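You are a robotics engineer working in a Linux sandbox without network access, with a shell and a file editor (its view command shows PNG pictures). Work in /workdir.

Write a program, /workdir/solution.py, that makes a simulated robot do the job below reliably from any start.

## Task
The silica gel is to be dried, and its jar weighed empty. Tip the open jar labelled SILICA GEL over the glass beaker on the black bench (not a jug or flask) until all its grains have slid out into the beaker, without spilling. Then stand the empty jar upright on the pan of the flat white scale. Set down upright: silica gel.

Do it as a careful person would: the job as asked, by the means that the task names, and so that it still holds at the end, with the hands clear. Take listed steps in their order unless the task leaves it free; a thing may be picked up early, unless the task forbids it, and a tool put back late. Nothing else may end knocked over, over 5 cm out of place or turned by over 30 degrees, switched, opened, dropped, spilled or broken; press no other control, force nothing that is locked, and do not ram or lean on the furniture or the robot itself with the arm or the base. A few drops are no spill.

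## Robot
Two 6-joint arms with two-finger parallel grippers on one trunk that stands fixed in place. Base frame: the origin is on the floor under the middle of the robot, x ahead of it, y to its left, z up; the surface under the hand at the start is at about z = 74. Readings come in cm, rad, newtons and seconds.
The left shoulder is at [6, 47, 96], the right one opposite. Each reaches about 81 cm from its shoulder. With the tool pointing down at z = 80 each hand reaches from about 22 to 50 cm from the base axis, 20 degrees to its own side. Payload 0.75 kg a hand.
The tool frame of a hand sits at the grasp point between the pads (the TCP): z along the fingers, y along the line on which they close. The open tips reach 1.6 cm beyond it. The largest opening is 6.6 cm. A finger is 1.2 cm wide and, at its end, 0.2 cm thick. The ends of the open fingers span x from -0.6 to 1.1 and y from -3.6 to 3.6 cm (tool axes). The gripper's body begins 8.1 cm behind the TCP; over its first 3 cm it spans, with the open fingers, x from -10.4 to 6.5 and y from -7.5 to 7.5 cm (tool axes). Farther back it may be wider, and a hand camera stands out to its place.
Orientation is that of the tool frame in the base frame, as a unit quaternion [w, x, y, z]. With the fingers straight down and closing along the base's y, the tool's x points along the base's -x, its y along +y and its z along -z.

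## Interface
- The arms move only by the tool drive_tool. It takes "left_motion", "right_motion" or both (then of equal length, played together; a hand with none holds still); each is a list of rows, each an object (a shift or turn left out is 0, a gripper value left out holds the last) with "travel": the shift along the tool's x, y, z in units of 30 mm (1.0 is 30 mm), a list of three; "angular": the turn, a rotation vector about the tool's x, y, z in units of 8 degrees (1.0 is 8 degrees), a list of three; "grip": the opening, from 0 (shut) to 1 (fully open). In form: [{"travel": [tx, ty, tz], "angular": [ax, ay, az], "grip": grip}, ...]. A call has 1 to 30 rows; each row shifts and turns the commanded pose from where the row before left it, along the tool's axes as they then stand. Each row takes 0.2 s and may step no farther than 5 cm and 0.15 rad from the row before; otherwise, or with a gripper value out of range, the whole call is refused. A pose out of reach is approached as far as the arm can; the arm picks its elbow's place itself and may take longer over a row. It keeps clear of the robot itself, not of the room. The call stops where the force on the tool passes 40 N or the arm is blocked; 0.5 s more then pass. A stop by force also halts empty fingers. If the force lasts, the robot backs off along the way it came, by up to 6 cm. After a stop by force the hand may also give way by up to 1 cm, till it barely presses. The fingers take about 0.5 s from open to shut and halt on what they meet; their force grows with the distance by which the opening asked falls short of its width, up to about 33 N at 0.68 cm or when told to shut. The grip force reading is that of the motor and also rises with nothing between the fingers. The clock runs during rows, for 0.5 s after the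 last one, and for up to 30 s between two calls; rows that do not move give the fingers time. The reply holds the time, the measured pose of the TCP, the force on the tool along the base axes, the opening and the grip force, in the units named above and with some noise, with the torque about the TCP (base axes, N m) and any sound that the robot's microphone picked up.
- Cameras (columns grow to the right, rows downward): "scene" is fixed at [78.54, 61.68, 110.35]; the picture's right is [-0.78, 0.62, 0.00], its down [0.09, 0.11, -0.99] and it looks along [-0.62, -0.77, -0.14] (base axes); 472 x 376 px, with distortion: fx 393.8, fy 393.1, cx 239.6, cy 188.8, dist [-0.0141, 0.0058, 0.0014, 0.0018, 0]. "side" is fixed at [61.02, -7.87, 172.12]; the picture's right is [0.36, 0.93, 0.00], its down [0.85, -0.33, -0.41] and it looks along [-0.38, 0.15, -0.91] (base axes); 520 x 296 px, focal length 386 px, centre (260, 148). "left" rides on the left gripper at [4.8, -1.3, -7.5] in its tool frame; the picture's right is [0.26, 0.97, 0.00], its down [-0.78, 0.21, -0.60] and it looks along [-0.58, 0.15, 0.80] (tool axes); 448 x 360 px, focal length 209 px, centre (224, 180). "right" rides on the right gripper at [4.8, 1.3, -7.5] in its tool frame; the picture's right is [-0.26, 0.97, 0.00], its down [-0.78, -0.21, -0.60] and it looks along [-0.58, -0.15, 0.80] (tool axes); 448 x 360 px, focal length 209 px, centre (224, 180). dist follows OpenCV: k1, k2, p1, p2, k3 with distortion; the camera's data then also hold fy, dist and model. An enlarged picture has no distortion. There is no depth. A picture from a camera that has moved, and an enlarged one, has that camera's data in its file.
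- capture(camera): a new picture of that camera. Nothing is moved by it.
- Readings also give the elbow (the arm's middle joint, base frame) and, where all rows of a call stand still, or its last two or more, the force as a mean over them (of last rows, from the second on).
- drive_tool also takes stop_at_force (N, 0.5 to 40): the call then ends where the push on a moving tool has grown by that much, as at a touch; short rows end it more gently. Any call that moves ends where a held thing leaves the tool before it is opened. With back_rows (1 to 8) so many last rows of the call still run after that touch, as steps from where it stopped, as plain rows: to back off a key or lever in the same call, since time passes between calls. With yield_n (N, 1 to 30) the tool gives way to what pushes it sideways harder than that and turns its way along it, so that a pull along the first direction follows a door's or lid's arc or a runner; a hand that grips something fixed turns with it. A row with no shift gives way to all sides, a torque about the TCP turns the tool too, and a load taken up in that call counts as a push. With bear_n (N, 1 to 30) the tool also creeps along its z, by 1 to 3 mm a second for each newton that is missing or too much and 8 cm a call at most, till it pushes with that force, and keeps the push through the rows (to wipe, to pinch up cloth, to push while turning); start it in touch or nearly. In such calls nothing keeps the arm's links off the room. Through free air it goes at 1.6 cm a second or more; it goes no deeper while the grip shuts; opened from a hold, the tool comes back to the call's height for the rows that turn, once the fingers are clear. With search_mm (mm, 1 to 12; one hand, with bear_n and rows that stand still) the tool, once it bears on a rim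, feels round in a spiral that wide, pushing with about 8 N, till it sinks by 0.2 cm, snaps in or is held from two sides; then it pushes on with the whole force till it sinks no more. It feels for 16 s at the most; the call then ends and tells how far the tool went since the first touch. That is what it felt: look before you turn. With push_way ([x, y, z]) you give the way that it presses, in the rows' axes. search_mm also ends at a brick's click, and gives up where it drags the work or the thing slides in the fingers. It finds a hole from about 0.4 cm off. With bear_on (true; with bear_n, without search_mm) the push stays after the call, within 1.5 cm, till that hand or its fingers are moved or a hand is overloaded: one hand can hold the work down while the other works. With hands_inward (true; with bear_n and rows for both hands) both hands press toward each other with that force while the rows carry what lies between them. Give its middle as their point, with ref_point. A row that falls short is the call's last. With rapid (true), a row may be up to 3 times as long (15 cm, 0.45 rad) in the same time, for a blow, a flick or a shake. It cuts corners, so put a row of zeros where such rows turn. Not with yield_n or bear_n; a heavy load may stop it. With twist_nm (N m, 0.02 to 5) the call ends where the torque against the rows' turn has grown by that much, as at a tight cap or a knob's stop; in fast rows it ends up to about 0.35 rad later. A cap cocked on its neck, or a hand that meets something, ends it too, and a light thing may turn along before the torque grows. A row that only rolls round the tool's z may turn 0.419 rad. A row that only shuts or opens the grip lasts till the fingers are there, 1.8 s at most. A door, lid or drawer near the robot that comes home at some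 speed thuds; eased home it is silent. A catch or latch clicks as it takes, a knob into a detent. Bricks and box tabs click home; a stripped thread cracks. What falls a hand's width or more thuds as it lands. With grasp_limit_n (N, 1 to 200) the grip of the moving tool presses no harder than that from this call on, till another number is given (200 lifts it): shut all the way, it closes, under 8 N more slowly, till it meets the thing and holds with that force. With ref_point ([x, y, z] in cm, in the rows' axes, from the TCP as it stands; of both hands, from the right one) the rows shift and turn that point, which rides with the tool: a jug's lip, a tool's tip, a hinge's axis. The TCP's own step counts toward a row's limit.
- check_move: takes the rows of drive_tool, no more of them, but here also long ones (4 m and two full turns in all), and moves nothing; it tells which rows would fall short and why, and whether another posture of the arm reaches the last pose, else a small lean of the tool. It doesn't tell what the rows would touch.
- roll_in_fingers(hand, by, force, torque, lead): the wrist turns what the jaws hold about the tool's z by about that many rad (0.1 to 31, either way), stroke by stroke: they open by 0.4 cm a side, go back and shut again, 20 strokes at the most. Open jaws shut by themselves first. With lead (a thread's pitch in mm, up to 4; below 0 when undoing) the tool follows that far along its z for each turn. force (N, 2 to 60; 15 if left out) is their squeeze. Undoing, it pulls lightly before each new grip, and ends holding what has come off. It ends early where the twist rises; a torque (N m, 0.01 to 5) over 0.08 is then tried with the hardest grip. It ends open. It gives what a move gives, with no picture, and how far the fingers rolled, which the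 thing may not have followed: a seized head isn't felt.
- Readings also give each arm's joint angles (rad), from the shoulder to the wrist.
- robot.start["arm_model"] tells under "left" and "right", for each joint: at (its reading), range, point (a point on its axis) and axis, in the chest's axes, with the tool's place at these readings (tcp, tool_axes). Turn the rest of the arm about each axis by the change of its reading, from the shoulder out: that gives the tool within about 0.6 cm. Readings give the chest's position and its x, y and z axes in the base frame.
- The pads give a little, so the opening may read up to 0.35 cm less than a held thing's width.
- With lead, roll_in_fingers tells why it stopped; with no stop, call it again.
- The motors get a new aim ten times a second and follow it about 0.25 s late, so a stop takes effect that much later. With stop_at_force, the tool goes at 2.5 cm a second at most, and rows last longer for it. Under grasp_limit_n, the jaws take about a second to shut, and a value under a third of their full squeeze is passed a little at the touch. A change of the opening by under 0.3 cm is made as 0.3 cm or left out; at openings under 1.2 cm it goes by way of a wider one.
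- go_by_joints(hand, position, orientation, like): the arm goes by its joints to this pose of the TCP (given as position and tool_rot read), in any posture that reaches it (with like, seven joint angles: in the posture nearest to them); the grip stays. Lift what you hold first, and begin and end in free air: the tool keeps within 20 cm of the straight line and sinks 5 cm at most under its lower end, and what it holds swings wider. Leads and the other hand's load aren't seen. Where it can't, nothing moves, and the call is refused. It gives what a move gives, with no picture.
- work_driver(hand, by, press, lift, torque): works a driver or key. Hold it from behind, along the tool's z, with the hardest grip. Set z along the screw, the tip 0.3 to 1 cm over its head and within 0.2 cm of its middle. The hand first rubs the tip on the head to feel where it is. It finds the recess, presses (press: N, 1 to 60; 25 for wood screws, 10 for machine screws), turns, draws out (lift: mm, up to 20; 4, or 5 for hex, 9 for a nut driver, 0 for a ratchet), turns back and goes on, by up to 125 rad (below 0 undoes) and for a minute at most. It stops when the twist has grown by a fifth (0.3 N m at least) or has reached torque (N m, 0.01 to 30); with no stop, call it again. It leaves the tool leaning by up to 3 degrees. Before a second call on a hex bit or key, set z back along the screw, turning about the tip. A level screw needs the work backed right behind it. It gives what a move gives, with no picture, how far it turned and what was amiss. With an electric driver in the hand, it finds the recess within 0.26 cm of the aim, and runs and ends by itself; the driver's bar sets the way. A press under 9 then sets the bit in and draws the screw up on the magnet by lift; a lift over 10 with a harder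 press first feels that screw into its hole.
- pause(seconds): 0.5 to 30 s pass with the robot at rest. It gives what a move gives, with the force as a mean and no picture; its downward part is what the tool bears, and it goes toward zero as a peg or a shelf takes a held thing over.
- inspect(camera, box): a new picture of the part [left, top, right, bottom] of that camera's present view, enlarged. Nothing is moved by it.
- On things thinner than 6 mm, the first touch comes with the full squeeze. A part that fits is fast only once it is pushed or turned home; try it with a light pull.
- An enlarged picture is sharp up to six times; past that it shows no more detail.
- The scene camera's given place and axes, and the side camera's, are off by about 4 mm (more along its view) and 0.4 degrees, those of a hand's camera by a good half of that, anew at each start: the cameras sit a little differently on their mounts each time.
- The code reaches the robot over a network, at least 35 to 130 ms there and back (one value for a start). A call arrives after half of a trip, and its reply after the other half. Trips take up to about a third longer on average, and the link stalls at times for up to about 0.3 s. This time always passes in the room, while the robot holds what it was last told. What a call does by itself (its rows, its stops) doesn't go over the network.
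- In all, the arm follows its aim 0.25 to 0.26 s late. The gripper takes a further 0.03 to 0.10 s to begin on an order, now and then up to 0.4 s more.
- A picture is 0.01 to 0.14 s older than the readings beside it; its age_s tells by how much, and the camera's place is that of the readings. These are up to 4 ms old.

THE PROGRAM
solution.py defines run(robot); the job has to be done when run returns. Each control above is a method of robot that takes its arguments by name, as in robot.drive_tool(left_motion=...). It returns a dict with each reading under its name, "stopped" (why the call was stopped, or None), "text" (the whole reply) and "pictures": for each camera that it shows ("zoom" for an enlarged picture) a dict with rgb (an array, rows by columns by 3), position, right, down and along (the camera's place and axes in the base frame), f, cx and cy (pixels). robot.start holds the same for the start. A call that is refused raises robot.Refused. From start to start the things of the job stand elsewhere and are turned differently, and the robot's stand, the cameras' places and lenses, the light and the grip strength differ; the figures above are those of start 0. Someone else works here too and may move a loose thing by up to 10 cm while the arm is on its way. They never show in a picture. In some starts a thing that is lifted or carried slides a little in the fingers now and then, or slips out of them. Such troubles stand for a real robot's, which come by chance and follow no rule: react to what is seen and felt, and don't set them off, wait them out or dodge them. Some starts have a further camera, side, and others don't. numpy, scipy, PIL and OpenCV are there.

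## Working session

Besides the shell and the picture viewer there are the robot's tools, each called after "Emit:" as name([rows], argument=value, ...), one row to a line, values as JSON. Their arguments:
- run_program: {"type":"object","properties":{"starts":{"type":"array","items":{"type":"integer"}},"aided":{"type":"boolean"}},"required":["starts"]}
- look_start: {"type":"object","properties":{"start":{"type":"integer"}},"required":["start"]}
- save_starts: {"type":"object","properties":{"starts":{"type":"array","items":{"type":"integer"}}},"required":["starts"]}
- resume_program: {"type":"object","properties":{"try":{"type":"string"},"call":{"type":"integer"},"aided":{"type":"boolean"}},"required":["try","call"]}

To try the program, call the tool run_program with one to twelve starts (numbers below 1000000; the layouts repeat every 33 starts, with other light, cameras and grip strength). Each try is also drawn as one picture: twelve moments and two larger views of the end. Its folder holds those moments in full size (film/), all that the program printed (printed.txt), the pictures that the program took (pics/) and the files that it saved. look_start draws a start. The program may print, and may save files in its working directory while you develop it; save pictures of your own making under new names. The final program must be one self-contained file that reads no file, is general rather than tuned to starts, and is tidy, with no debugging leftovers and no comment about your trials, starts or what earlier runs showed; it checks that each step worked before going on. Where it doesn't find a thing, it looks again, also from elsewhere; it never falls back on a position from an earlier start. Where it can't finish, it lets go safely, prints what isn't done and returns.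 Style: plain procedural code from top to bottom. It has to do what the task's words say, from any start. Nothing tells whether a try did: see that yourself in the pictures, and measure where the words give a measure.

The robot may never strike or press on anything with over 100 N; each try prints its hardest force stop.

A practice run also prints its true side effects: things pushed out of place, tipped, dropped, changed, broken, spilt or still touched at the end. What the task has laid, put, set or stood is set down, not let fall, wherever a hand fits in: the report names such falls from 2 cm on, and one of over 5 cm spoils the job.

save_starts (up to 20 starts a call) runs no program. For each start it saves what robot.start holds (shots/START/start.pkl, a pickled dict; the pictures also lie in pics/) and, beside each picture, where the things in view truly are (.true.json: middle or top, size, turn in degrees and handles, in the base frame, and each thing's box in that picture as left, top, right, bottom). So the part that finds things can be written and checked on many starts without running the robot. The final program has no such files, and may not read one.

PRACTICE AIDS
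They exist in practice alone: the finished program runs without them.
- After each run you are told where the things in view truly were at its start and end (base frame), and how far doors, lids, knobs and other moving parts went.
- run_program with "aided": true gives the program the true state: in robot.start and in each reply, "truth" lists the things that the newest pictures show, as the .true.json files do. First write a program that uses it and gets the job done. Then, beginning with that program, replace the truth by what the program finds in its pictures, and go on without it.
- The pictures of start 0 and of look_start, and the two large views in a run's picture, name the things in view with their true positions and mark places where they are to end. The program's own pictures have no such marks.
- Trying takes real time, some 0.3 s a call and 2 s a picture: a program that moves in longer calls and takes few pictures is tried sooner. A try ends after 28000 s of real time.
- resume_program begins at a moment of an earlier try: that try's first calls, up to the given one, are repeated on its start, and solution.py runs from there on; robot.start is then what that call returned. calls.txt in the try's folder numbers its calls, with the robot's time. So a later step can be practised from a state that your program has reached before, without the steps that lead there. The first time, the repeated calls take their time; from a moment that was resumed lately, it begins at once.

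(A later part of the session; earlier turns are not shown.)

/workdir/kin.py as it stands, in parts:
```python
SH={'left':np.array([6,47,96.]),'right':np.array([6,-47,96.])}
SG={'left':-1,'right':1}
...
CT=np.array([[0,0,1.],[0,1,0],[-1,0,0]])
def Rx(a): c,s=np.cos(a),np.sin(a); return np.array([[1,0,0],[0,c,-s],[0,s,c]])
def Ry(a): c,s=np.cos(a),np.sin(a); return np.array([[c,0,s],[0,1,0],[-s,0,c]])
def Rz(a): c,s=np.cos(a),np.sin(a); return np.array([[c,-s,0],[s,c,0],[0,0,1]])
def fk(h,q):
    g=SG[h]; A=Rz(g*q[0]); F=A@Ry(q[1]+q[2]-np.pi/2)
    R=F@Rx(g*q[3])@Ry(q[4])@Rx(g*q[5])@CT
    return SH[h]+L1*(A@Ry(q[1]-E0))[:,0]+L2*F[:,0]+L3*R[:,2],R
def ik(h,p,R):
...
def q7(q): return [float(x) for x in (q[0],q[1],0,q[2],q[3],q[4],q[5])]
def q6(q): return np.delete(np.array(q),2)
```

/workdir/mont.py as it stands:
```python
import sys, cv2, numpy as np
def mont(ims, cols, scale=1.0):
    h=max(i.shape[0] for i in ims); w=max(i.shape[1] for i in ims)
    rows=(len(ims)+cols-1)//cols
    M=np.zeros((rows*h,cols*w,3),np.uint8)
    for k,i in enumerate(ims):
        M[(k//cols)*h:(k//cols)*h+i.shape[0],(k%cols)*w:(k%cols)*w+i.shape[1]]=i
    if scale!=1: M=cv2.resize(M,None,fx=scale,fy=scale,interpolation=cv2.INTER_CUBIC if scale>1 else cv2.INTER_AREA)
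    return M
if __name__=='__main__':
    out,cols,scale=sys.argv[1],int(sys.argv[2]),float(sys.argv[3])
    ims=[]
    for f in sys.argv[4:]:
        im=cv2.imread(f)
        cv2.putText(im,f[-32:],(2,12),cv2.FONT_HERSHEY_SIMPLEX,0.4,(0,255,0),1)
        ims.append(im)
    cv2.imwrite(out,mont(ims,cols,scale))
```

View /workdir/v/a.png

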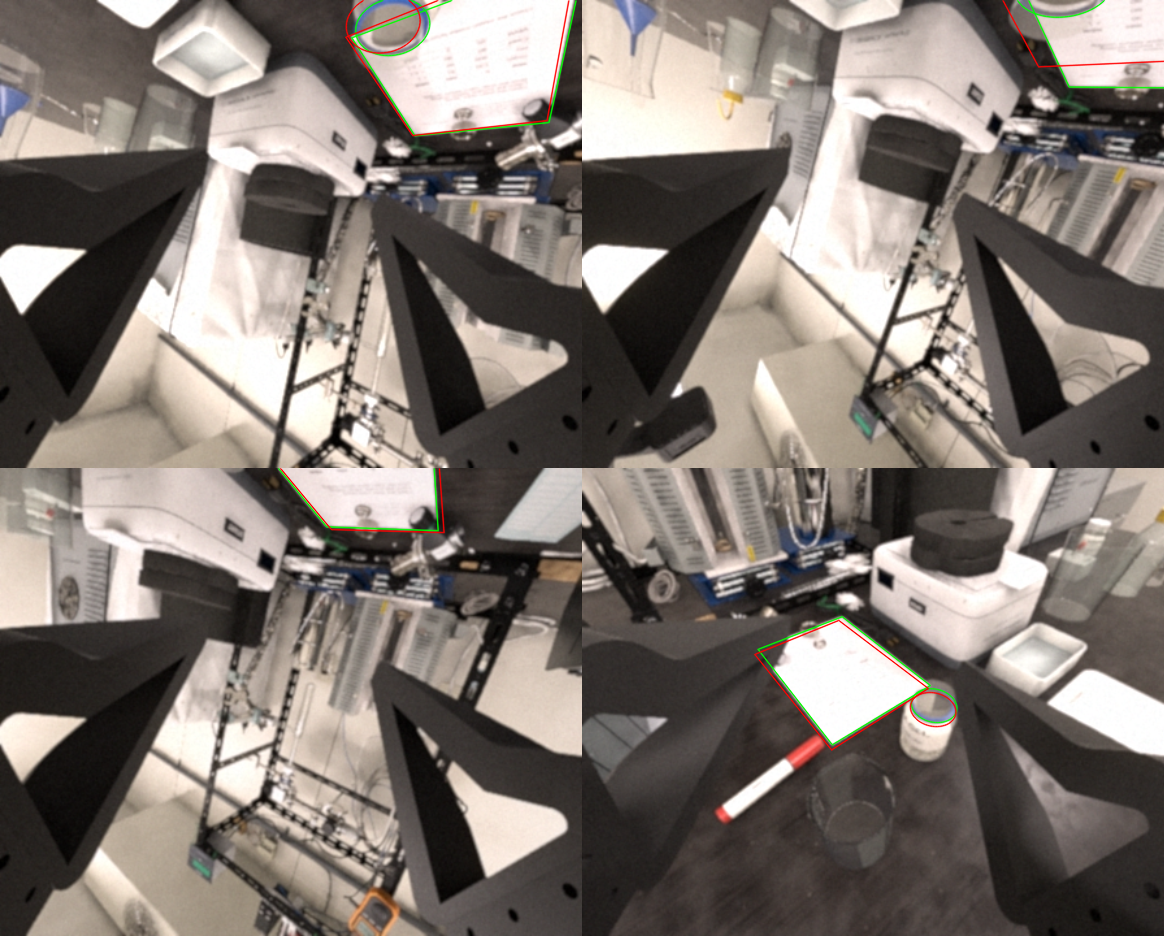

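```bash
cd /workdir; cat > core.py <<'E'
import numpy as np, cv2, pickle, time
from scipy.spatial.transform import Rotation as Rot
from scipy.optimize import least_squares
np.set_printoptions(precision=2, suppress=True, linewidth=200)
UP=np.array([0,0,1.])
LOG=None
def log(*a):
    global LOG
    if LOG is None: LOG=open('log.txt','w')
    print(*a,file=LOG,flush=True)
def q2R(q): return Rot.from_quat([q[1],q[2],q[3],q[0]]).as_matrix()
def R2q(R):
    q=Rot.from_matrix(R).as_quat(); return [float(q[3]),float(q[0]),float(q[1]),float(q[2])]
def rv(v): return Rot.from_rotvec(v).as_matrix()
def lg(R): return Rot.from_matrix(R).as_rotvec()
def unit(v): return v/np.linalg.norm(v)
def proj(c,P):
    d=np.asarray(P,float)-c['position']; z=d@c['along']
    return np.stack([c['cx']+c['f']*(d@c['right'])/z,c['cy']+c['f']*(d@c['down'])/z],-1)
def circle(c,r,n=60,ax=UP):
    a=np.linspace(0,2*np.pi,n,endpoint=False)
    e1=unit(np.cross(ax,[0.3,0.5,0.81])); e2=np.cross(ax,e1)
    return np.asarray(c,float)+r*(np.outer(np.cos(a),e1)+np.outer(np.sin(a),e2))
def tr(r,name):
    for t in r['truth']:
        if t['name']==name: return t
E
cat kin.py >> core.py; cat >> core.py <<'E'
def angles(R):
    z=R[:,2]; return np.arctan2(z[1],z[0]),-np.arcsin(z[2]),np.arctan2(R[2,1],-R[2,0])
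def solve(h,target,pitch,roll,twist=0.,point=np.zeros(3),dq=np.zeros(6)):
    w=target-SH[h]; az=np.arctan2(w[1],w[0]); R=Rz(az)@Ry(pitch)@Rx(roll)@CT
    q=ik(h,target-R@point,R)
    if q is None: q=np.array([SG[h]*az,1.1,0.9,0,0,0])
    q[3]=twist; q[5]=SG[h]*roll-twist; free=[0,1,2,4,5]
    def miss(q):
        p,R=fk(h,q+dq); _,a,b=angles(R)
        return np.r_[p+R@point-target,20*(a-pitch),20*((b-roll+np.pi)%(2*np.pi)-np.pi)]
    for k in range(20):
        e=miss(q)
        if abs(e).max()<0.01: return q
        J=np.array([(miss(q+1e-4*np.eye(6)[j])-e)/1e-4 for j in free]).T
        s=-np.linalg.solve(J.T@J+1e-3*np.eye(5),J.T@e); q[free]+=s*min(1,0.3/abs(s).max())
def chroma(rgb):
    f=cv2.GaussianBlur(rgb.astype(np.float32),(0,0),1.0)
    m=(f.min(2)>25)&(f.max(2)<245)
    g=np.median(f[m]/f[m].mean(1,keepdims=True),0); f=f/g
    return f[...,2]-f[...,0],f
def ringfit(c,c0,ax0,tol=3.0,sax=0.1):
    b,f=chroma(c['rgb']); w=np.where((b>12)&(b>0.08*(f[...,0]+f[...,2])),np.minimum(b,40),0).astype(np.float32)
    sc=c['f']/((c0-c['position'])@c['along']); best=None
    for k in (0.85,0.92,1,1.08,1.17):
        cc=c['position']+(c0-c['position'])*k
        uv=proj(c,circle(cc,2.42,60,ax0)); mid=proj(c,cc); n=int(abs(uv-mid).max()+sc)+2
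        T=np.zeros((2*n+1,2*n+1),np.float32); cv2.polylines(T,[np.round(uv-mid+n).astype(np.int32)],True,1,max(1,int(0.25*sc)))
        T=cv2.GaussianBlur(T,(0,0),0.08*sc+.3)-cv2.GaussianBlur(T,(0,0),0.4*sc); T/=np.linalg.norm(T)
        S=cv2.filter2D(w,-1,T,borderType=cv2.BORDER_CONSTANT)
        vv,uu=np.mgrid[:S.shape[0],:S.shape[1]]; S[np.hypot(uu-mid[0],vv-mid[1])>tol*sc]=-1
        v,u=np.unravel_index(S.argmax(),S.shape)
        if best is None or S[v,u]>best[0]: best=(S[v,u],cc+((u-mid[0])*c['right']+(v-mid[1])*c['down'])/sc*k)
    v,u=np.nonzero(w); px=np.c_[u,v]+0.5; wt=b[v,u]
    def dist(x,px):
        a=proj(c,circle(x[:3],2.42,72,rv(x[3:])@ax0)); e=np.roll(a,-1,0)-a
        t=np.clip(((px[:,None]-a)*e).sum(2)/(e*e).sum(1),0,1)
        return np.linalg.norm(px[:,None]-a-t[...,None]*e,axis=2).min(1)*((x[:3]-c['position'])@c['along'])/c['f']
    x=np.r_[best[1],0,0,0]; k=max(1,len(px)//3000); px,wt=px[::k],wt[::k]
    for band in (0.6,0.3):
        m=dist(x,px)<band
        if m.sum()<15: return None
        m&=wt>0.4*np.percentile(wt[m],90); P=px[m][::max(1,m.sum()//500)]
        r=least_squares(lambda x:np.r_[dist(x,P)/0.1*np.sqrt(100/len(P)),x[3:]/sax,(x[:3]-c0)/3],x,x_scale=[1,1,1,.1,.1,.1]); x=r.x
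    return x[:3],rv(x[3:])@ax0,np.sqrt((dist(x,P)**2).mean()),m.sum()*k/sc**2
def zoom(robot,cam,c,P,half):
    u,v=proj(c,P); h=half*c['f']/((P-c['position'])@c['along']); H,W=c['rgb'].shape[:2]
    box=[int(max(0,u-h)),int(max(0,v-h)),int(min(W,u+h)),int(min(H,v+h))]
    return robot.inspect(camera=cam,box=box)
class Arm:
    def __init__(s,robot,hand):
        s.robot=robot; s.h=hand; s.r=robot.start; s.qc=s.q; s.dq=np.zeros(6)
        g=np.radians([0,1.15,0.27,0,0.25,0]); f=np.radians([0.25,0.9,0.5,0,0.45,0.5]); s.lag={1:f-g,-1:-f-g}; s.dir=np.ones(6)
    @property
    def q(s): return q6(s.r[s.h+'_joint angles'])
    @property
    def pose(s): return fk(s.h,s.q+s.dq)
    def cmd(s,q,prev):
        s.dir=np.where(abs(q-prev)>0.0012,np.sign(q-prev),s.dir)
        return q+np.where(s.dir>0,s.lag[1],s.lag[-1])
    def learn(s,q0):
        moved=(s.q-q0)*s.dir>0.004; moved[3]=False
        for j in np.nonzero(moved)[0]:
            if abs(s.qc[j]-s.q[j])<0.06: s.lag[int(s.dir[j])][j]=s.qc[j]-s.q[j]
    def jump(s,q):
        q0=s.q; s.qc=s.cmd(q,q0); p,R=fk(s.h,s.qc)
        s.r=s.robot.go_by_joints(hand=s.h,position=list(map(float,p)),orientation=R2q(R),like=q7(s.qc)); s.learn(q0); s.want=q
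    def path(s,qs,step=1.5,turn=0.08,**kw):
        rows=[]; prev=q0=s.q
        for q in qs:
            qc=s.cmd(q,prev); prev=q; (pa,Ra),(pb,Rb)=fk(s.h,s.qc),fk(s.h,qc)
            n=max(1,int(np.ceil(max(np.linalg.norm(pb-pa)/step,np.linalg.norm(lg(Ra.T@Rb))/turn))))
            for k in range(1,n+1):
                pb,Rb=fk(s.h,s.qc+(qc-s.qc)*k/n)
                rows.append({'travel':[float(x) for x in Ra.T@(pb-pa)/3],'angular':[float(x) for x in np.degrees(lg(Ra.T@Rb))/8]}); pa,Ra=pb,Rb
            s.qc=qc
        for k in range(0,len(rows),30):
            s.r=s.robot.drive_tool(**{s.h+'_motion':rows[k:k+30]},**kw)
            if s.r['stopped']: log('STOPPED',s.r['stopped']); break
        s.learn(q0); s.want=q
    def goto(s,q,n=2,**kw):
        for k in range(n):
            s.path([q],**kw); e=s.pose[0]-fk(s.h,q+s.dq)[0]
            if np.linalg.norm(e)<0.15: break
    def grip(s,g,**kw):
        s.r=s.robot.drive_tool(**{s.h+'_motion':[{'grip':g}]},**kw)
    def state(s,tag=''):
        log(tag,'t',s.r['time_s'],'p',s.pose[0],'err',s.pose[0]-fk(s.h,s.want+s.dq)[0],'q',s.q,'F',s.r[s.h+'_force'],'gap',s.r[s.h+'_finger_gap'],s.r[s.h+'_grasp_force'], [l for l in s.r['text'].split('\n') if not l.startswith(('left','right','chest','time'))])
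E
cat > exp1.py <<'E'
def run(robot):
    s=robot.start; d=np.radians
    jar=np.array(tr(s,'silica gel jar')['centre']); bk=np.array(tr(s,'lab beaker')['centre']); pan=np.array(tr(s,'bench scale pan')['top'])
    A=Arm(robot,'left'); A.dq=d([2,-1.3,1.9,-2.3,-5,1.8]); h='left'
    P=d(28); tw=d(40)
    S=lambda t,p,r=0,tw=0,pt=np.zeros(3): solve(h,t,p,r,tw,pt,A.dq)
    u=fk(h,S(jar,P,0,tw)+A.dq)[1][:,2]; u=unit(u*[1,1,0]); log('u',u)
    A.jump(S(jar-u*6+UP*18,P,0,tw)); A.state('jump')
    A.goto(S(jar-u*4+UP*8,P,0,tw)); A.state('pre')
    ring=np.array([jar[0],jar[1],81.7]); ax=UP
    def see(ring,ax,tol=3):
        r=robot.capture(camera=h); c=r['pictures'][h]; p,R=A.pose; p0,R0=fk(h,A.q)
        rr=p0+R0@R.T@(ring-p); c=zoom(robot,h,c,rr,tol+2)['pictures']['zoom']
        a,b,rms,area=ringfit(c,rr,R0@R.T@ax,tol)
        a,b=R0.T@(a-p0),R0.T@b
        log('  ring',p+R@a,R@b,'rms %.2f area %.2f'%(rms,area),'in tool',a,b,tr(r,'silica gel jar'))
        return p+R@a,R@b,a,b
    for back,up in ((2,5.5),(0.8,3),(0,0),(0,0)):
        ring,ax,rt,at=see(ring,UP)
        A.goto(S(ring-UP*3.1-u*back+UP*up,P,0,tw),step=1.0); A.state('app')
    A.grip(0); A.state('grip')
    ring,ax,rt,at=see(ring,UP,1.5)
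    A.goto(S(A.pose[0]+UP*14,P,0,tw)); A.state('lift')
    p,R=A.pose; ring,ax,rt,at=see(p+R@rt,R@at,1.5)
    for roll,pitch in ((0,28),(40,28),(70,25),(90,22),(100,20),(110,18),(120,16),(130,14),(140,12),(150,10),(160,7),(168,3)):
        R=fk(h,S(bk+UP*12,d(pitch),-d(roll))+A.dq)[1]
        a=R@at
        hh=unit(a-UP*a[2]) if roll else -R[:,1]
        dn=hh*a[2]-UP*np.sqrt(1-a[2]**2)
        lip=rt+1.6*at+2.2*R.T@dn
        tgt=np.array([bk[0],bk[1],83.5+2.5+max(0,9*a[2])])-hh*1.0
        A.goto(S(tgt,d(pitch),-d(roll),0,lip),turn=0.06); A.state('roll %d tilt %.0f'%(roll,np.degrees(np.arccos(a[2]))))
        r=robot.pause(seconds=1); log([l for l in r['text'].split('\n') if not l.startswith(('left','right','chest','time'))])
        r=zoom(robot,'scene',s['pictures']['scene'],bk+UP*7,11); p,R=A.pose
        log('   ',tr(r,'silica gel jar'),'pred',p+R@(rt-3.05*at),np.degrees(np.arccos((R@at)[2])),tr(r,'lab beaker'))
        if roll in (0,90,130,168):
            see(p+R@rt,R@at,1.5); zoom(robot,'side',s['pictures']['side'],bk+UP*7,13)
    p=A.pose[0]+UP*8
    A.path([S(p,d(3),-d(168))]+[S(p,P,-d(r)) for r in (120,60,0)]); A.state('back')
    foot=rt-7.7*at
    A.path([S(pan+UP*12,P,0,0,foot)]); A.state('high'); A.goto(S(pan+UP*2,P,0,0,foot)); A.state('over')
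    r=robot.capture(camera='left'); r=zoom(robot,'scene',s['pictures']['scene'],pan+UP*5,13)
    p,R=A.pose; log('   ',tr(r,'silica gel jar'),'pred',p+R@(rt-3.05*at))
    A.learn=lambda q:0
    for k in range(8):
        A.path([S(pan+UP*(1.5-0.5*k),P,0,0,foot)],step=0.4); A.state('down'); log(tr(A.r,'silica gel jar'))
    A.grip(1); A.state('open')
    A.path([S(pan+UP*14,P,0,0,foot)]); A.state('away')
    r=zoom(robot,'scene',s['pictures']['scene'],bk,10)
    r=zoom(robot,'scene',s['pictures']['scene'],pan+UP*3,10)
E
cat core.py exp1.py > solution.py
```

```text
(no output)
```

Emit:
run_program(starts=[33], aided=true)

```text
start 33: the program crashed; ended at 37 s after 32 calls; force stops 0; side effects: none; picture: runs/007_start33/film.png
truly, at the start (base frame, cm): silica gel jar middle [48.4, 5.0, 78.6], turned 153.0 degrees; lab beaker middle [44.8, 18.5, 78.7], turned 144.0 degrees; bench scale pan top [32.3, -17.0, 75.8], turned -90.0 degrees; bench scale middle [30.5, -17.0, 74.9], turned -90.0 degrees; bench scale tare button middle [21.9, -22.5, 75.9], slid to -0.0 (shut 0.0, open 0.2); lab thermometer middle [21.0, 30.0, 74.5], turned -90.0 degrees; soapy water tray middle [47.8, -20.0, 76.1], turned -90.0 degrees
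truly, at the end (base frame, cm): silica gel jar middle [48.4, 5.0, 78.6], turned 153.0 degrees; lab beaker middle [44.8, 18.5, 78.7], turned 144.0 degrees; bench scale pan top [32.3, -17.0, 75.8], turned -90.0 degrees; marker pen middle [55.5, 22.5, 74.9], turned -82.0 degrees; method sheet middle [68.4, 5.4, 74.0], its own corners [[55.7, 14.7, 74.0], [55.5, -3.5, 74.0], [81.2, -3.9, 74.0], [81.4, 14.3, 74.0]], 100% lying open; spare valve knob middle [75.3, 13.2, 75.5], turned to -0.0 degrees (shut 0.0, open 180.0); label sheet middle [76.0, 26.3, 74.1], its own corners [[69.1, 30.9, 74.0], [68.0, 24.0, 74.0], [82.8, 21.7, 74.0], [83.9, 28.6, 74.0]], 100% lying open; front organiser lid middle [59.7, 47.7, 89.6], turned to -0.0 degrees (shut 0.0, open 100.0); spare angle valve middle [81.0, 13.9, 77.5], turned 30.0 degrees; second organiser lid middle [65.4, 47.7, 89.6], turned to -0.0 degrees (shut 0.0, open 100.0); steel ferrule middle [75.5, 4.7, 74.4], turned -90.0 degrees; backing slip middle [74.8, 32.3, 74.1], its own corners [[71.0, 34.6, 74.0], [70.7, 30.6, 74.0], [78.7, 30.1, 74.0], [78.9, 34.0, 74.0]], 100% lying open; ultrasonic cleaner start key middle [65.4, -9.3, 81.5], slid to -0.0 (shut 0.0, open 0.2); third organiser lid middle [71.1, 47.7, 89.6], turned to -0.0 degrees (shut 0.0, open 100.0); spare lead plug middle [68.4, -5.8, 74.8], turned -90.0 degrees; coupling nut middle [79.8, 4.3, 74.8], turned -90.0 degrees
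truly, parts that move: bench scale tare button slides from 0 (shut) to 2 (open) mm: -0 at the start, -0 to -0 on the way, -0 at the end; ultrasonic cleaner start key slides from 0 (shut) to 2 (open) mm: -0 at the start, -0 to -0 on the way, -0 at the end; ultrasonic cleaner lid turns from 0 (shut) to 100 (open) degrees: -0 at the start, -0 to -0 on the way, -0 at the end; spare valve knob turns from 0 (shut) to 180 (open) degrees: -0 at the start, -0 to -0 on the way, -0 at the end; front organiser lid turns from 0 (shut) to 100 (open) degrees: -0 at the start, -0 to -0 on the way, -0 at the end; second organiser lid turns from 0 (shut) to 100 (open) degrees: -0 at the start, -0 to -0 on the way, -0 at the end; third organiser lid turns from 0 (shut) to 100 (open) degrees: -0 at the start, -0 to -0 on the way, -0 at the end
Traceback (most recent call last):
  File "solution.py", line 172, in run
    see(p+R@rt,R@at,1.5); zoom(robot,'side',s['pictures']['side'],bk+UP*7,13)
    ~~~^^^^^^^^^^^^^^^^^
  File "solution.py", line 149, in see
    a,b,rms,area=ringfit(c,rr,R0@R.T@ax,tol)
                 ~~~~~~~^^^^^^^^^^^^^^^^^^^^
  File "solution.py", line 75, in ringfit
    T=np.zeros((2*n+1,2*n+1),np.float32); cv2.polylines(T,[np.round(uv-mid+n).astype(np.int32)],True,1,max(1,int(0.25*sc)))
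numpy._core._exceptions._ArrayMemoryError: Unable to allocate 8.34 TiB for an array with shape (1513853, 1513853) and data type float32
```

```bash
cd /workdir; sed -e "s/'name': 'silica gel jar', //; s/'size': \[6.0, 6.0, 9.3\], //" runs/007_start33/log.txt | cut -c1-215; python3 mont.py v/a.png 5 0.8 $(ls runs/007_start33/pics/*zoom.png | head -10)
```

```text
u [ 0.87 -0.5  -0.  ]
jump t 3.0 p [43.2   8.03 96.48] err [ 0.01  0.04 -0.12] q [ 0.81  0.24  1.97  0.64 -0.1  -0.57] F [3.0, 0.3, 2.6] gap 6.59 0.1 []
pre t 5.9 p [44.82  6.72 86.67] err [-0.11 -0.27  0.07] q [ 0.87  0.53  1.91  0.69 -0.38 -0.53] F [-10.0, 8.7, 4.5] gap 6.59 0.0 []
  ring [49.01  4.95 82.21] [ 0.02 -0.01  1.  ] rms 0.10 area 1.75 in tool [1.9  0.76 6.04] [-0.89  0.05 -0.45] {'centre': [48.4, 5.0, 78.6], 'yaw': 153.0, 'tilt': 0, 'foot_top_z': [74.0, 83.3]}
app t 8.9 p [47.26  5.78 84.4 ] err [-0.02 -0.17 -0.2 ] q [ 0.84  0.64  1.8   0.69 -0.36 -0.49] F [0.7, -2.2, -7.4] gap 6.59 0.0 []
  ring [40.24  8.25 83.58] [ 0.1  -0.08  0.99] rms 0.01 area 1.58 in tool [ 4.14 -1.73 -5.99] [-0.93 -0.   -0.36] {'centre': [48.4, 5.0, 78.6], 'yaw': 153.0, 'tilt': 0, 'foot_top_z': [74.0, 83.3]}
app t 13.4 p [39.25  8.67 83.36] err [-0.29  0.02 -0.12] q [ 0.97  0.54  2.1   0.71 -0.56 -0.38] F [0.0, 2.4, -7.6] gap 6.59 0.1 []
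  ring [34.09 10.97 82.53] [ 0. -0.  1.] rms 0.02 area 0.44 in tool [ 3.37 -0.86 -4.53] [-0.88  0.01 -0.47] {'centre': [48.4, 5.0, 78.6], 'yaw': 153.0, 'tilt': 0, 'foot_top_z': [74.0, 83.3]}
app t 17.2 p [34.08 10.99 79.45] err [-0.01  0.01  0.02] q [ 1.08  0.61  2.25  0.69 -0.77 -0.21] F [2.7, -2.8, 3.6] gap 6.59 0.0 []
  ring [28.22 13.67 79.45] [-0. -0.  1.] rms 0.01 area 0.20 in tool [ 2.99 -0.83 -5.64] [-0.88 -0.01 -0.47] {'centre': [48.4, 5.0, 78.6], 'yaw': 153.0, 'tilt': 0, 'foot_top_z': [74.0, 83.3]}
app t 20.4 p [31.19 12.6  77.95] err [ 2.97 -1.06  1.6 ] q [ 1.15  0.66  2.33  0.7  -0.9  -0.11] F [14.2, -8.3, 7.6] gap 6.59 0.0 ['the left wrist leant on something, up to 19 N']
grip t 21.6 p [31.2  12.56 78.07] err [ 2.98 -1.1   1.72] q [ 1.15  0.66  2.33  0.71 -0.91 -0.11] F [13.5, -5.4, 5.7] gap 0.0 19.7 ['the left wrist leant on something, up to 22 N']
  ring [26.79 14.58 78.27] [-0.  0.  1.] rms 0.01 area 0.01 in tool [ 1.96 -0.62 -4.39] [-0.89 -0.01 -0.45] {'centre': [48.4, 5.0, 78.6], 'yaw': 153.0, 'tilt': 0, 'foot_top_z': [74.0, 83.3]}
lift t 28.2 p [32.59 11.25 92.58] err [ 1.39 -1.31  0.51] q [ 1.03  0.11  2.33  0.8  -0.37 -0.56] F [-5.5, 4.5, 2.6] gap 0.0 19.4 []
  ring [25.03 16.09 92.57] [ 0.03 -0.04  1.  ] rms 0.00 area 0.14 in tool [ 4.34 -1.27 -7.76] [-0.89 -0.01 -0.45] {'centre': [48.4, 5.0, 78.6], 'yaw': 153.0, 'tilt': 0, 'foot_top_z': [74.0, 83.3]}
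roll 0 tilt 2 t 34.4 p [57.28 17.31 96.11] err [ 2.51 -0.36  2.45] q [ 0.5   0.39  1.75  0.33 -0.03 -0.28] F [13.2, -6.5, -6.5] gap 0.0 19.8 []
[]
    {'centre': [48.4, 5.0, 78.6], 'yaw': 153.0, 'tilt': 0, 'foot_top_z': [74.0, 83.3]} pred [48.81 20.37 92.76] 0.6225355934945751 {'name': 'lab beaker', 'centre': [44.8, 18.5, 78.7], 'size': [7.5, 7.1, 9.5], 'yaw':
```

View /workdir/v/a.png

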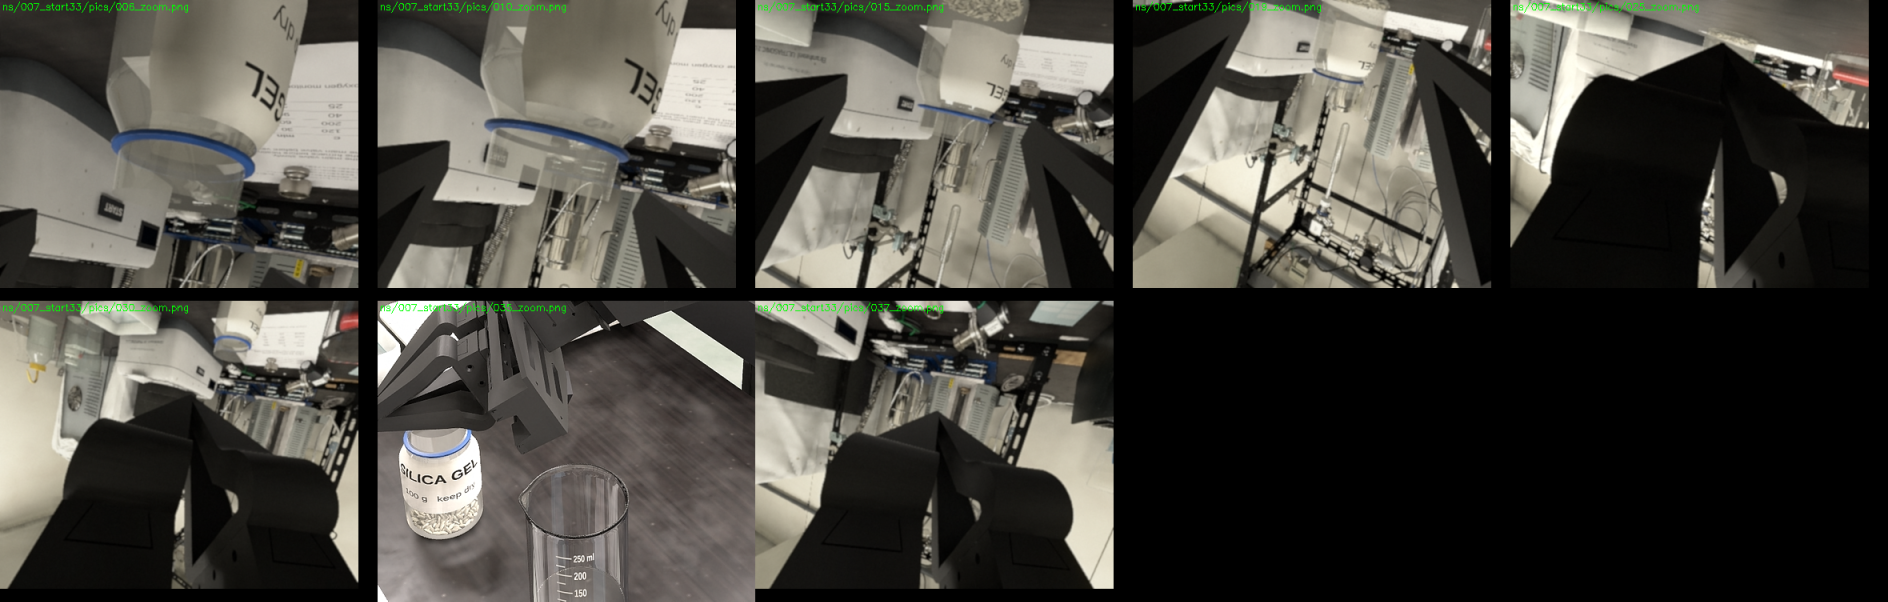

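```bash
cd /workdir && ls && cat core.py && cat exp1.py
```

```text
anchor.py
base.py
cal.pkl
core.py
exp1.py
exp2.py
fitcal.py
kin.py
lib.py
lsstarts.py
mont.py
pics
runs
sfm.pkl
sfm.py
shots
solution.py
start0
t.py
v
import numpy as np, cv2, pickle, time
from scipy.spatial.transform import Rotation as Rot
from scipy.optimize import least_squares
np.set_printoptions(precision=2, suppress=True, linewidth=200)
UP=np.array([0,0,1.])
LOG=None
def log(*a):
    global LOG
    if LOG is None: LOG=open('log.txt','w')
    print(*a,file=LOG,flush=True)
def q2R(q): return Rot.from_quat([q[1],q[2],q[3],q[0]]).as_matrix()
def R2q(R):
    q=Rot.from_matrix(R).as_quat(); return [float(q[3]),float(q[0]),float(q[1]),float(q[2])]
def rv(v): return Rot.from_rotvec(v).as_matrix()
def lg(R): return Rot.from_matrix(R).as_rotvec()
def unit(v): return v/np.linalg.norm(v)
def proj(c,P):
    d=np.asarray(P,float)-c['position']; z=d@c['along']
    return np.stack([c['cx']+c['f']*(d@c['right'])/z,c['cy']+c['f']*(d@c['down'])/z],-1)
def circle(c,r,n=60,ax=UP):
    a=np.linspace(0,2*np.pi,n,endpoint=False)
    e1=unit(np.cross(ax,[0.3,0.5,0.81])); e2=np.cross(ax,e1)
    return np.asarray(c,float)+r*(np.outer(np.cos(a),e1)+np.outer(np.sin(a),e2))
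def tr(r,name):
    for t in r['truth']:
        if t['name']==name: return t
SH={'left':np.array([6,47,96.]),'right':np.array([6,-47,96.])}
SG={'left':-1,'right':1}
L1,L2,L3,E0=np.hypot(30,6),30.0,19.97,np.arctan2(30,6)
CT=np.array([[0,0,1.],[0,1,0],[-1,0,0]])
def Rx(a): c,s=np.cos(a),np.sin(a); return np.array([[1,0,0],[0,c,-s],[0,s,c]])
def Ry(a): c,s=np.cos(a),np.sin(a); return np.array([[c,0,s],[0,1,0],[-s,0,c]])
def Rz(a): c,s=np.cos(a),np.sin(a); return np.array([[c,-s,0],[s,c,0],[0,0,1]])
def fk(h,q):
    g=SG[h]; A=Rz(g*q[0]); F=A@Ry(q[1]+q[2]-np.pi/2)
    R=F@Rx(g*q[3])@Ry(q[4])@Rx(g*q[5])@CT
    return SH[h]+L1*(A@Ry(q[1]-E0))[:,0]+L2*F[:,0]+L3*R[:,2],R
def ik(h,p,R):
    g=SG[h]; w=p-L3*R[:,2]-SH[h]; r=np.hypot(w[0],w[1]); d=np.linalg.norm(w)
    if d>L1+L2-0.01: return None
    az=np.arctan2(w[1],w[0]); e1=np.arctan2(w[2],r)+np.arccos((L1*L1+d*d-L2*L2)/(2*L1*d))
    f=-np.arctan2(w[2]-L1*np.sin(e1),r-L1*np.cos(e1))
    M=(Rz(az)@Ry(f)).T@R@CT.T
    q4=np.arctan(M[1,0]/-M[2,0]) if abs(M[2,0])>1e-9 else 0.
    N=Rx(-q4)@M; q5=np.arctan2(-N[2,0],N[0,0]); K=Ry(-q5)@N; q6=np.arctan2(K[2,1],K[1,1])
    return np.array([g*az,E0-e1,f+np.pi/2-(E0-e1),g*q4,q5,g*q6])
def q7(q): return [float(x) for x in (q[0],q[1],0,q[2],q[3],q[4],q[5])]
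def q6(q): return np.delete(np.array(q),2)
def angles(R):
    z=R[:,2]; return np.arctan2(z[1],z[0]),-np.arcsin(z[2]),np.arctan2(R[2,1],-R[2,0])
def solve(h,target,pitch,roll,twist=0.,point=np.zeros(3),dq=np.zeros(6)):
    w=target-SH[h]; az=np.arctan2(w[1],w[0]); R=Rz(az)@Ry(pitch)@Rx(roll)@CT
    q=ik(h,target-R@point,R)
    if q is None: q=np.array([SG[h]*az,1.1,0.9,0,0,0])
    q[3]=twist; q[5]=SG[h]*roll-twist; free=[0,1,2,4,5]
    def miss(q):
        p,R=fk(h,q+dq); _,a,b=angles(R)
        return np.r_[p+R@point-target,20*(a-pitch),20*((b-roll+np.pi)%(2*np.pi)-np.pi)]
    for k in range(20):
        e=miss(q)
        if abs(e).max()<0.01: return q
        J=np.array([(miss(q+1e-4*np.eye(6)[j])-e)/1e-4 for j in free]).T
        s=-np.linalg.solve(J.T@J+1e-3*np.eye(5),J.T@e); q[free]+=s*min(1,0.3/abs(s).max())
def chroma(rgb):
    f=cv2.GaussianBlur(rgb.astype(np.float32),(0,0),1.0)
    m=(f.min(2)>25)&(f.max(2)<245)
    g=np.median(f[m]/f[m].mean(1,keepdims=True),0); f=f/g
    return f[...,2]-f[...,0],f
def ringfit(c,c0,ax0,tol=3.0,sax=0.1):
    b,f=chroma(c['rgb']); w=np.where((b>12)&(b>0.08*(f[...,0]+f[...,2])),np.minimum(b,40),0).astype(np.float32)
    sc=c['f']/((c0-c['position'])@c['along']); best=None
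    for k in (0.85,0.92,1,1.08,1.17):
        cc=c['position']+(c0-c['position'])*k
        uv=proj(c,circle(cc,2.42,60,ax0)); mid=proj(c,cc); n=int(abs(uv-mid).max()+sc)+2
        T=np.zeros((2*n+1,2*n+1),np.float32); cv2.polylines(T,[np.round(uv-mid+n).astype(np.int32)],True,1,max(1,int(0.25*sc)))
        T=cv2.GaussianBlur(T,(0,0),0.08*sc+.3)-cv2.GaussianBlur(T,(0,0),0.4*sc); T/=np.linalg.norm(T)
        S=cv2.filter2D(w,-1,T,borderType=cv2.BORDER_CONSTANT)
        vv,uu=np.mgrid[:S.shape[0],:S.shape[1]]; S[np.hypot(uu-mid[0],vv-mid[1])>tol*sc]=-1
        v,u=np.unravel_index(S.argmax(),S.shape)
        if best is None or S[v,u]>best[0]: best=(S[v,u],cc+((u-mid[0])*c['right']+(v-mid[1])*c['down'])/sc*k)
    v,u=np.nonzero(w); px=np.c_[u,v]+0.5; wt=b[v,u]
    def dist(x,px):
        a=proj(c,circle(x[:3],2.42,72,rv(x[3:])@ax0)); e=np.roll(a,-1,0)-a
        t=np.clip(((px[:,None]-a)*e).sum(2)/(e*e).sum(1),0,1)
        return np.linalg.norm(px[:,None]-a-t[...,None]*e,axis=2).min(1)*((x[:3]-c['position'])@c['along'])/c['f']
    x=np.r_[best[1],0,0,0]; k=max(1,len(px)//3000); px,wt=px[::k],wt[::k]
    for band in (0.6,0.3):
        m=dist(x,px)<band
        if m.sum()<15: return None
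        m&=wt>0.4*np.percentile(wt[m],90); P=px[m][::max(1,m.sum()//500)]
        r=least_squares(lambda x:np.r_[dist(x,P)/0.1*np.sqrt(100/len(P)),x[3:]/sax,(x[:3]-c0)/3],x,x_scale=[1,1,1,.1,.1,.1]); x=r.x
    return x[:3],rv(x[3:])@ax0,np.sqrt((dist(x,P)**2).mean()),m.sum()*k/sc**2
def zoom(robot,cam,c,P,half):
    u,v=proj(c,P); h=half*c['f']/((P-c['position'])@c['along']); H,W=c['rgb'].shape[:2]
    box=[int(max(0,u-h)),int(max(0,v-h)),int(min(W,u+h)),int(min(H,v+h))]
    return robot.inspect(camera=cam,box=box)
class Arm:
    def __init__(s,robot,hand):
        s.robot=robot; s.h=hand; s.r=robot.start; s.qc=s.q; s.dq=np.zeros(6)
        g=np.radians([0,1.15,0.27,0,0.25,0]); f=np.radians([0.25,0.9,0.5,0,0.45,0.5]); s.lag={1:f-g,-1:-f-g}; s.dir=np.ones(6)
    @property
    def q(s): return q6(s.r[s.h+'_joint angles'])
    @property
    def pose(s): return fk(s.h,s.q+s.dq)
    def cmd(s,q,prev):
        s.dir=np.where(abs(q-prev)>0.0012,np.sign(q-prev),s.dir)
        return q+np.where(s.dir>0,s.lag[1],s.lag[-1])
    def learn(s,q0):
        moved=(s.q-q0)*s.dir>0.004; moved[3]=False
        for j in np.nonzero(moved)[0]:
            if abs(s.qc[j]-s.q[j])<0.06: s.lag[int(s.dir[j])][j]=s.qc[j]-s.q[j]
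    def jump(s,q):
        q0=s.q; s.qc=s.cmd(q,q0); p,R=fk(s.h,s.qc)
        s.r=s.robot.go_by_joints(hand=s.h,position=list(map(float,p)),orientation=R2q(R),like=q7(s.qc)); s.learn(q0); s.want=q
    def path(s,qs,step=1.5,turn=0.08,**kw):
        rows=[]; prev=q0=s.q
        for q in qs:
            qc=s.cmd(q,prev); prev=q; (pa,Ra),(pb,Rb)=fk(s.h,s.qc),fk(s.h,qc)
            n=max(1,int(np.ceil(max(np.linalg.norm(pb-pa)/step,np.linalg.norm(lg(Ra.T@Rb))/turn))))
            for k in range(1,n+1):
                pb,Rb=fk(s.h,s.qc+(qc-s.qc)*k/n)
                rows.append({'travel':[float(x) for x in Ra.T@(pb-pa)/3],'angular':[float(x) for x in np.degrees(lg(Ra.T@Rb))/8]}); pa,Ra=pb,Rb
            s.qc=qc
        for k in range(0,len(rows),30):
            s.r=s.robot.drive_tool(**{s.h+'_motion':rows[k:k+30]},**kw)
            if s.r['stopped']: log('STOPPED',s.r['stopped']); break
        s.learn(q0); s.want=q
    def goto(s,q,n=2,**kw):
        for k in range(n):
            s.path([q],**kw); e=s.pose[0]-fk(s.h,q+s.dq)[0]
            if np.linalg.norm(e)<0.15: break
    def grip(s,g,**kw):
        s.r=s.robot.drive_tool(**{s.h+'_motion':[{'grip':g}]},**kw)
    def state(s,tag=''):
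        log(tag,'t',s.r['time_s'],'p',s.pose[0],'err',s.pose[0]-fk(s.h,s.want+s.dq)[0],'q',s.q,'F',s.r[s.h+'_force'],'gap',s.r[s.h+'_finger_gap'],s.r[s.h+'_grasp_force'], [l for l in s.r['text'].split('\n') if not l.startswith(('left','right','chest','time'))])
def run(robot):
    s=robot.start; d=np.radians
    jar=np.array(tr(s,'silica gel jar')['centre']); bk=np.array(tr(s,'lab beaker')['centre']); pan=np.array(tr(s,'bench scale pan')['top'])
    A=Arm(robot,'left'); A.dq=d([2,-1.3,1.9,-2.3,-5,1.8]); h='left'
    P=d(28); tw=d(40)
    S=lambda t,p,r=0,tw=0,pt=np.zeros(3): solve(h,t,p,r,tw,pt,A.dq)
    u=fk(h,S(jar,P,0,tw)+A.dq)[1][:,2]; u=unit(u*[1,1,0]); log('u',u)
    A.jump(S(jar-u*6+UP*18,P,0,tw)); A.state('jump')
    A.goto(S(jar-u*4+UP*8,P,0,tw)); A.state('pre')
    ring=np.array([jar[0],jar[1],81.7]); ax=UP
    def see(ring,ax,tol=3):
        r=robot.capture(camera=h); c=r['pictures'][h]; p,R=A.pose; p0,R0=fk(h,A.q)
        rr=p0+R0@R.T@(ring-p); c=zoom(robot,h,c,rr,tol+2)['pictures']['zoom']
        a,b,rms,area=ringfit(c,rr,R0@R.T@ax,tol)
        a,b=R0.T@(a-p0),R0.T@b
        log('  ring',p+R@a,R@b,'rms %.2f area %.2f'%(rms,area),'in tool',a,b,tr(r,'silica gel jar'))
        return p+R@a,R@b,a,b
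    for back,up in ((2,5.5),(0.8,3),(0,0),(0,0)):
        ring,ax,rt,at=see(ring,UP)
        A.goto(S(ring-UP*3.1-u*back+UP*up,P,0,tw),step=1.0); A.state('app')
    A.grip(0); A.state('grip')
    ring,ax,rt,at=see(ring,UP,1.5)
    A.goto(S(A.pose[0]+UP*14,P,0,tw)); A.state('lift')
    p,R=A.pose; ring,ax,rt,at=see(p+R@rt,R@at,1.5)
    for roll,pitch in ((0,28),(40,28),(70,25),(90,22),(100,20),(110,18),(120,16),(130,14),(140,12),(150,10),(160,7),(168,3)):
        R=fk(h,S(bk+UP*12,d(pitch),-d(roll))+A.dq)[1]
        a=R@at
        hh=unit(a-UP*a[2]) if roll else -R[:,1]
        dn=hh*a[2]-UP*np.sqrt(1-a[2]**2)
        lip=rt+1.6*at+2.2*R.T@dn
        tgt=np.array([bk[0],bk[1],83.5+2.5+max(0,9*a[2])])-hh*1.0
        A.goto(S(tgt,d(pitch),-d(roll),0,lip),turn=0.06); A.state('roll %d tilt %.0f'%(roll,np.degrees(np.arccos(a[2]))))
        r=robot.pause(seconds=1); log([l for l in r['text'].split('\n') if not l.startswith(('left','right','chest','time'))])
        r=zoom(robot,'scene',s['pictures']['scene'],bk+UP*7,11); p,R=A.pose
        log('   ',tr(r,'silica gel jar'),'pred',p+R@(rt-3.05*at),np.degrees(np.arccos((R@at)[2])),tr(r,'lab beaker'))
        if roll in (0,90,130,168):
            see(p+R@rt,R@at,1.5); zoom(robot,'side',s['pictures']['side'],bk+UP*7,13)
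    p=A.pose[0]+UP*8
    A.path([S(p,d(3),-d(168))]+[S(p,P,-d(r)) for r in (120,60,0)]); A.state('back')
    foot=rt-7.7*at
    A.path([S(pan+UP*12,P,0,0,foot)]); A.state('high'); A.goto(S(pan+UP*2,P,0,0,foot)); A.state('over')
    r=robot.capture(camera='left'); r=zoom(robot,'scene',s['pictures']['scene'],pan+UP*5,13)
    p,R=A.pose; log('   ',tr(r,'silica gel jar'),'pred',p+R@(rt-3.05*at))
    A.learn=lambda q:0
    for k in range(8):
        A.path([S(pan+UP*(1.5-0.5*k),P,0,0,foot)],step=0.4); A.state('down'); log(tr(A.r,'silica gel jar'))
    A.grip(1); A.state('open')
    A.path([S(pan+UP*14,P,0,0,foot)]); A.state('away')
    r=zoom(robot,'scene',s['pictures']['scene'],bk,10)
    r=zoom(robot,'scene',s['pictures']['scene'],pan+UP*3,10)
```

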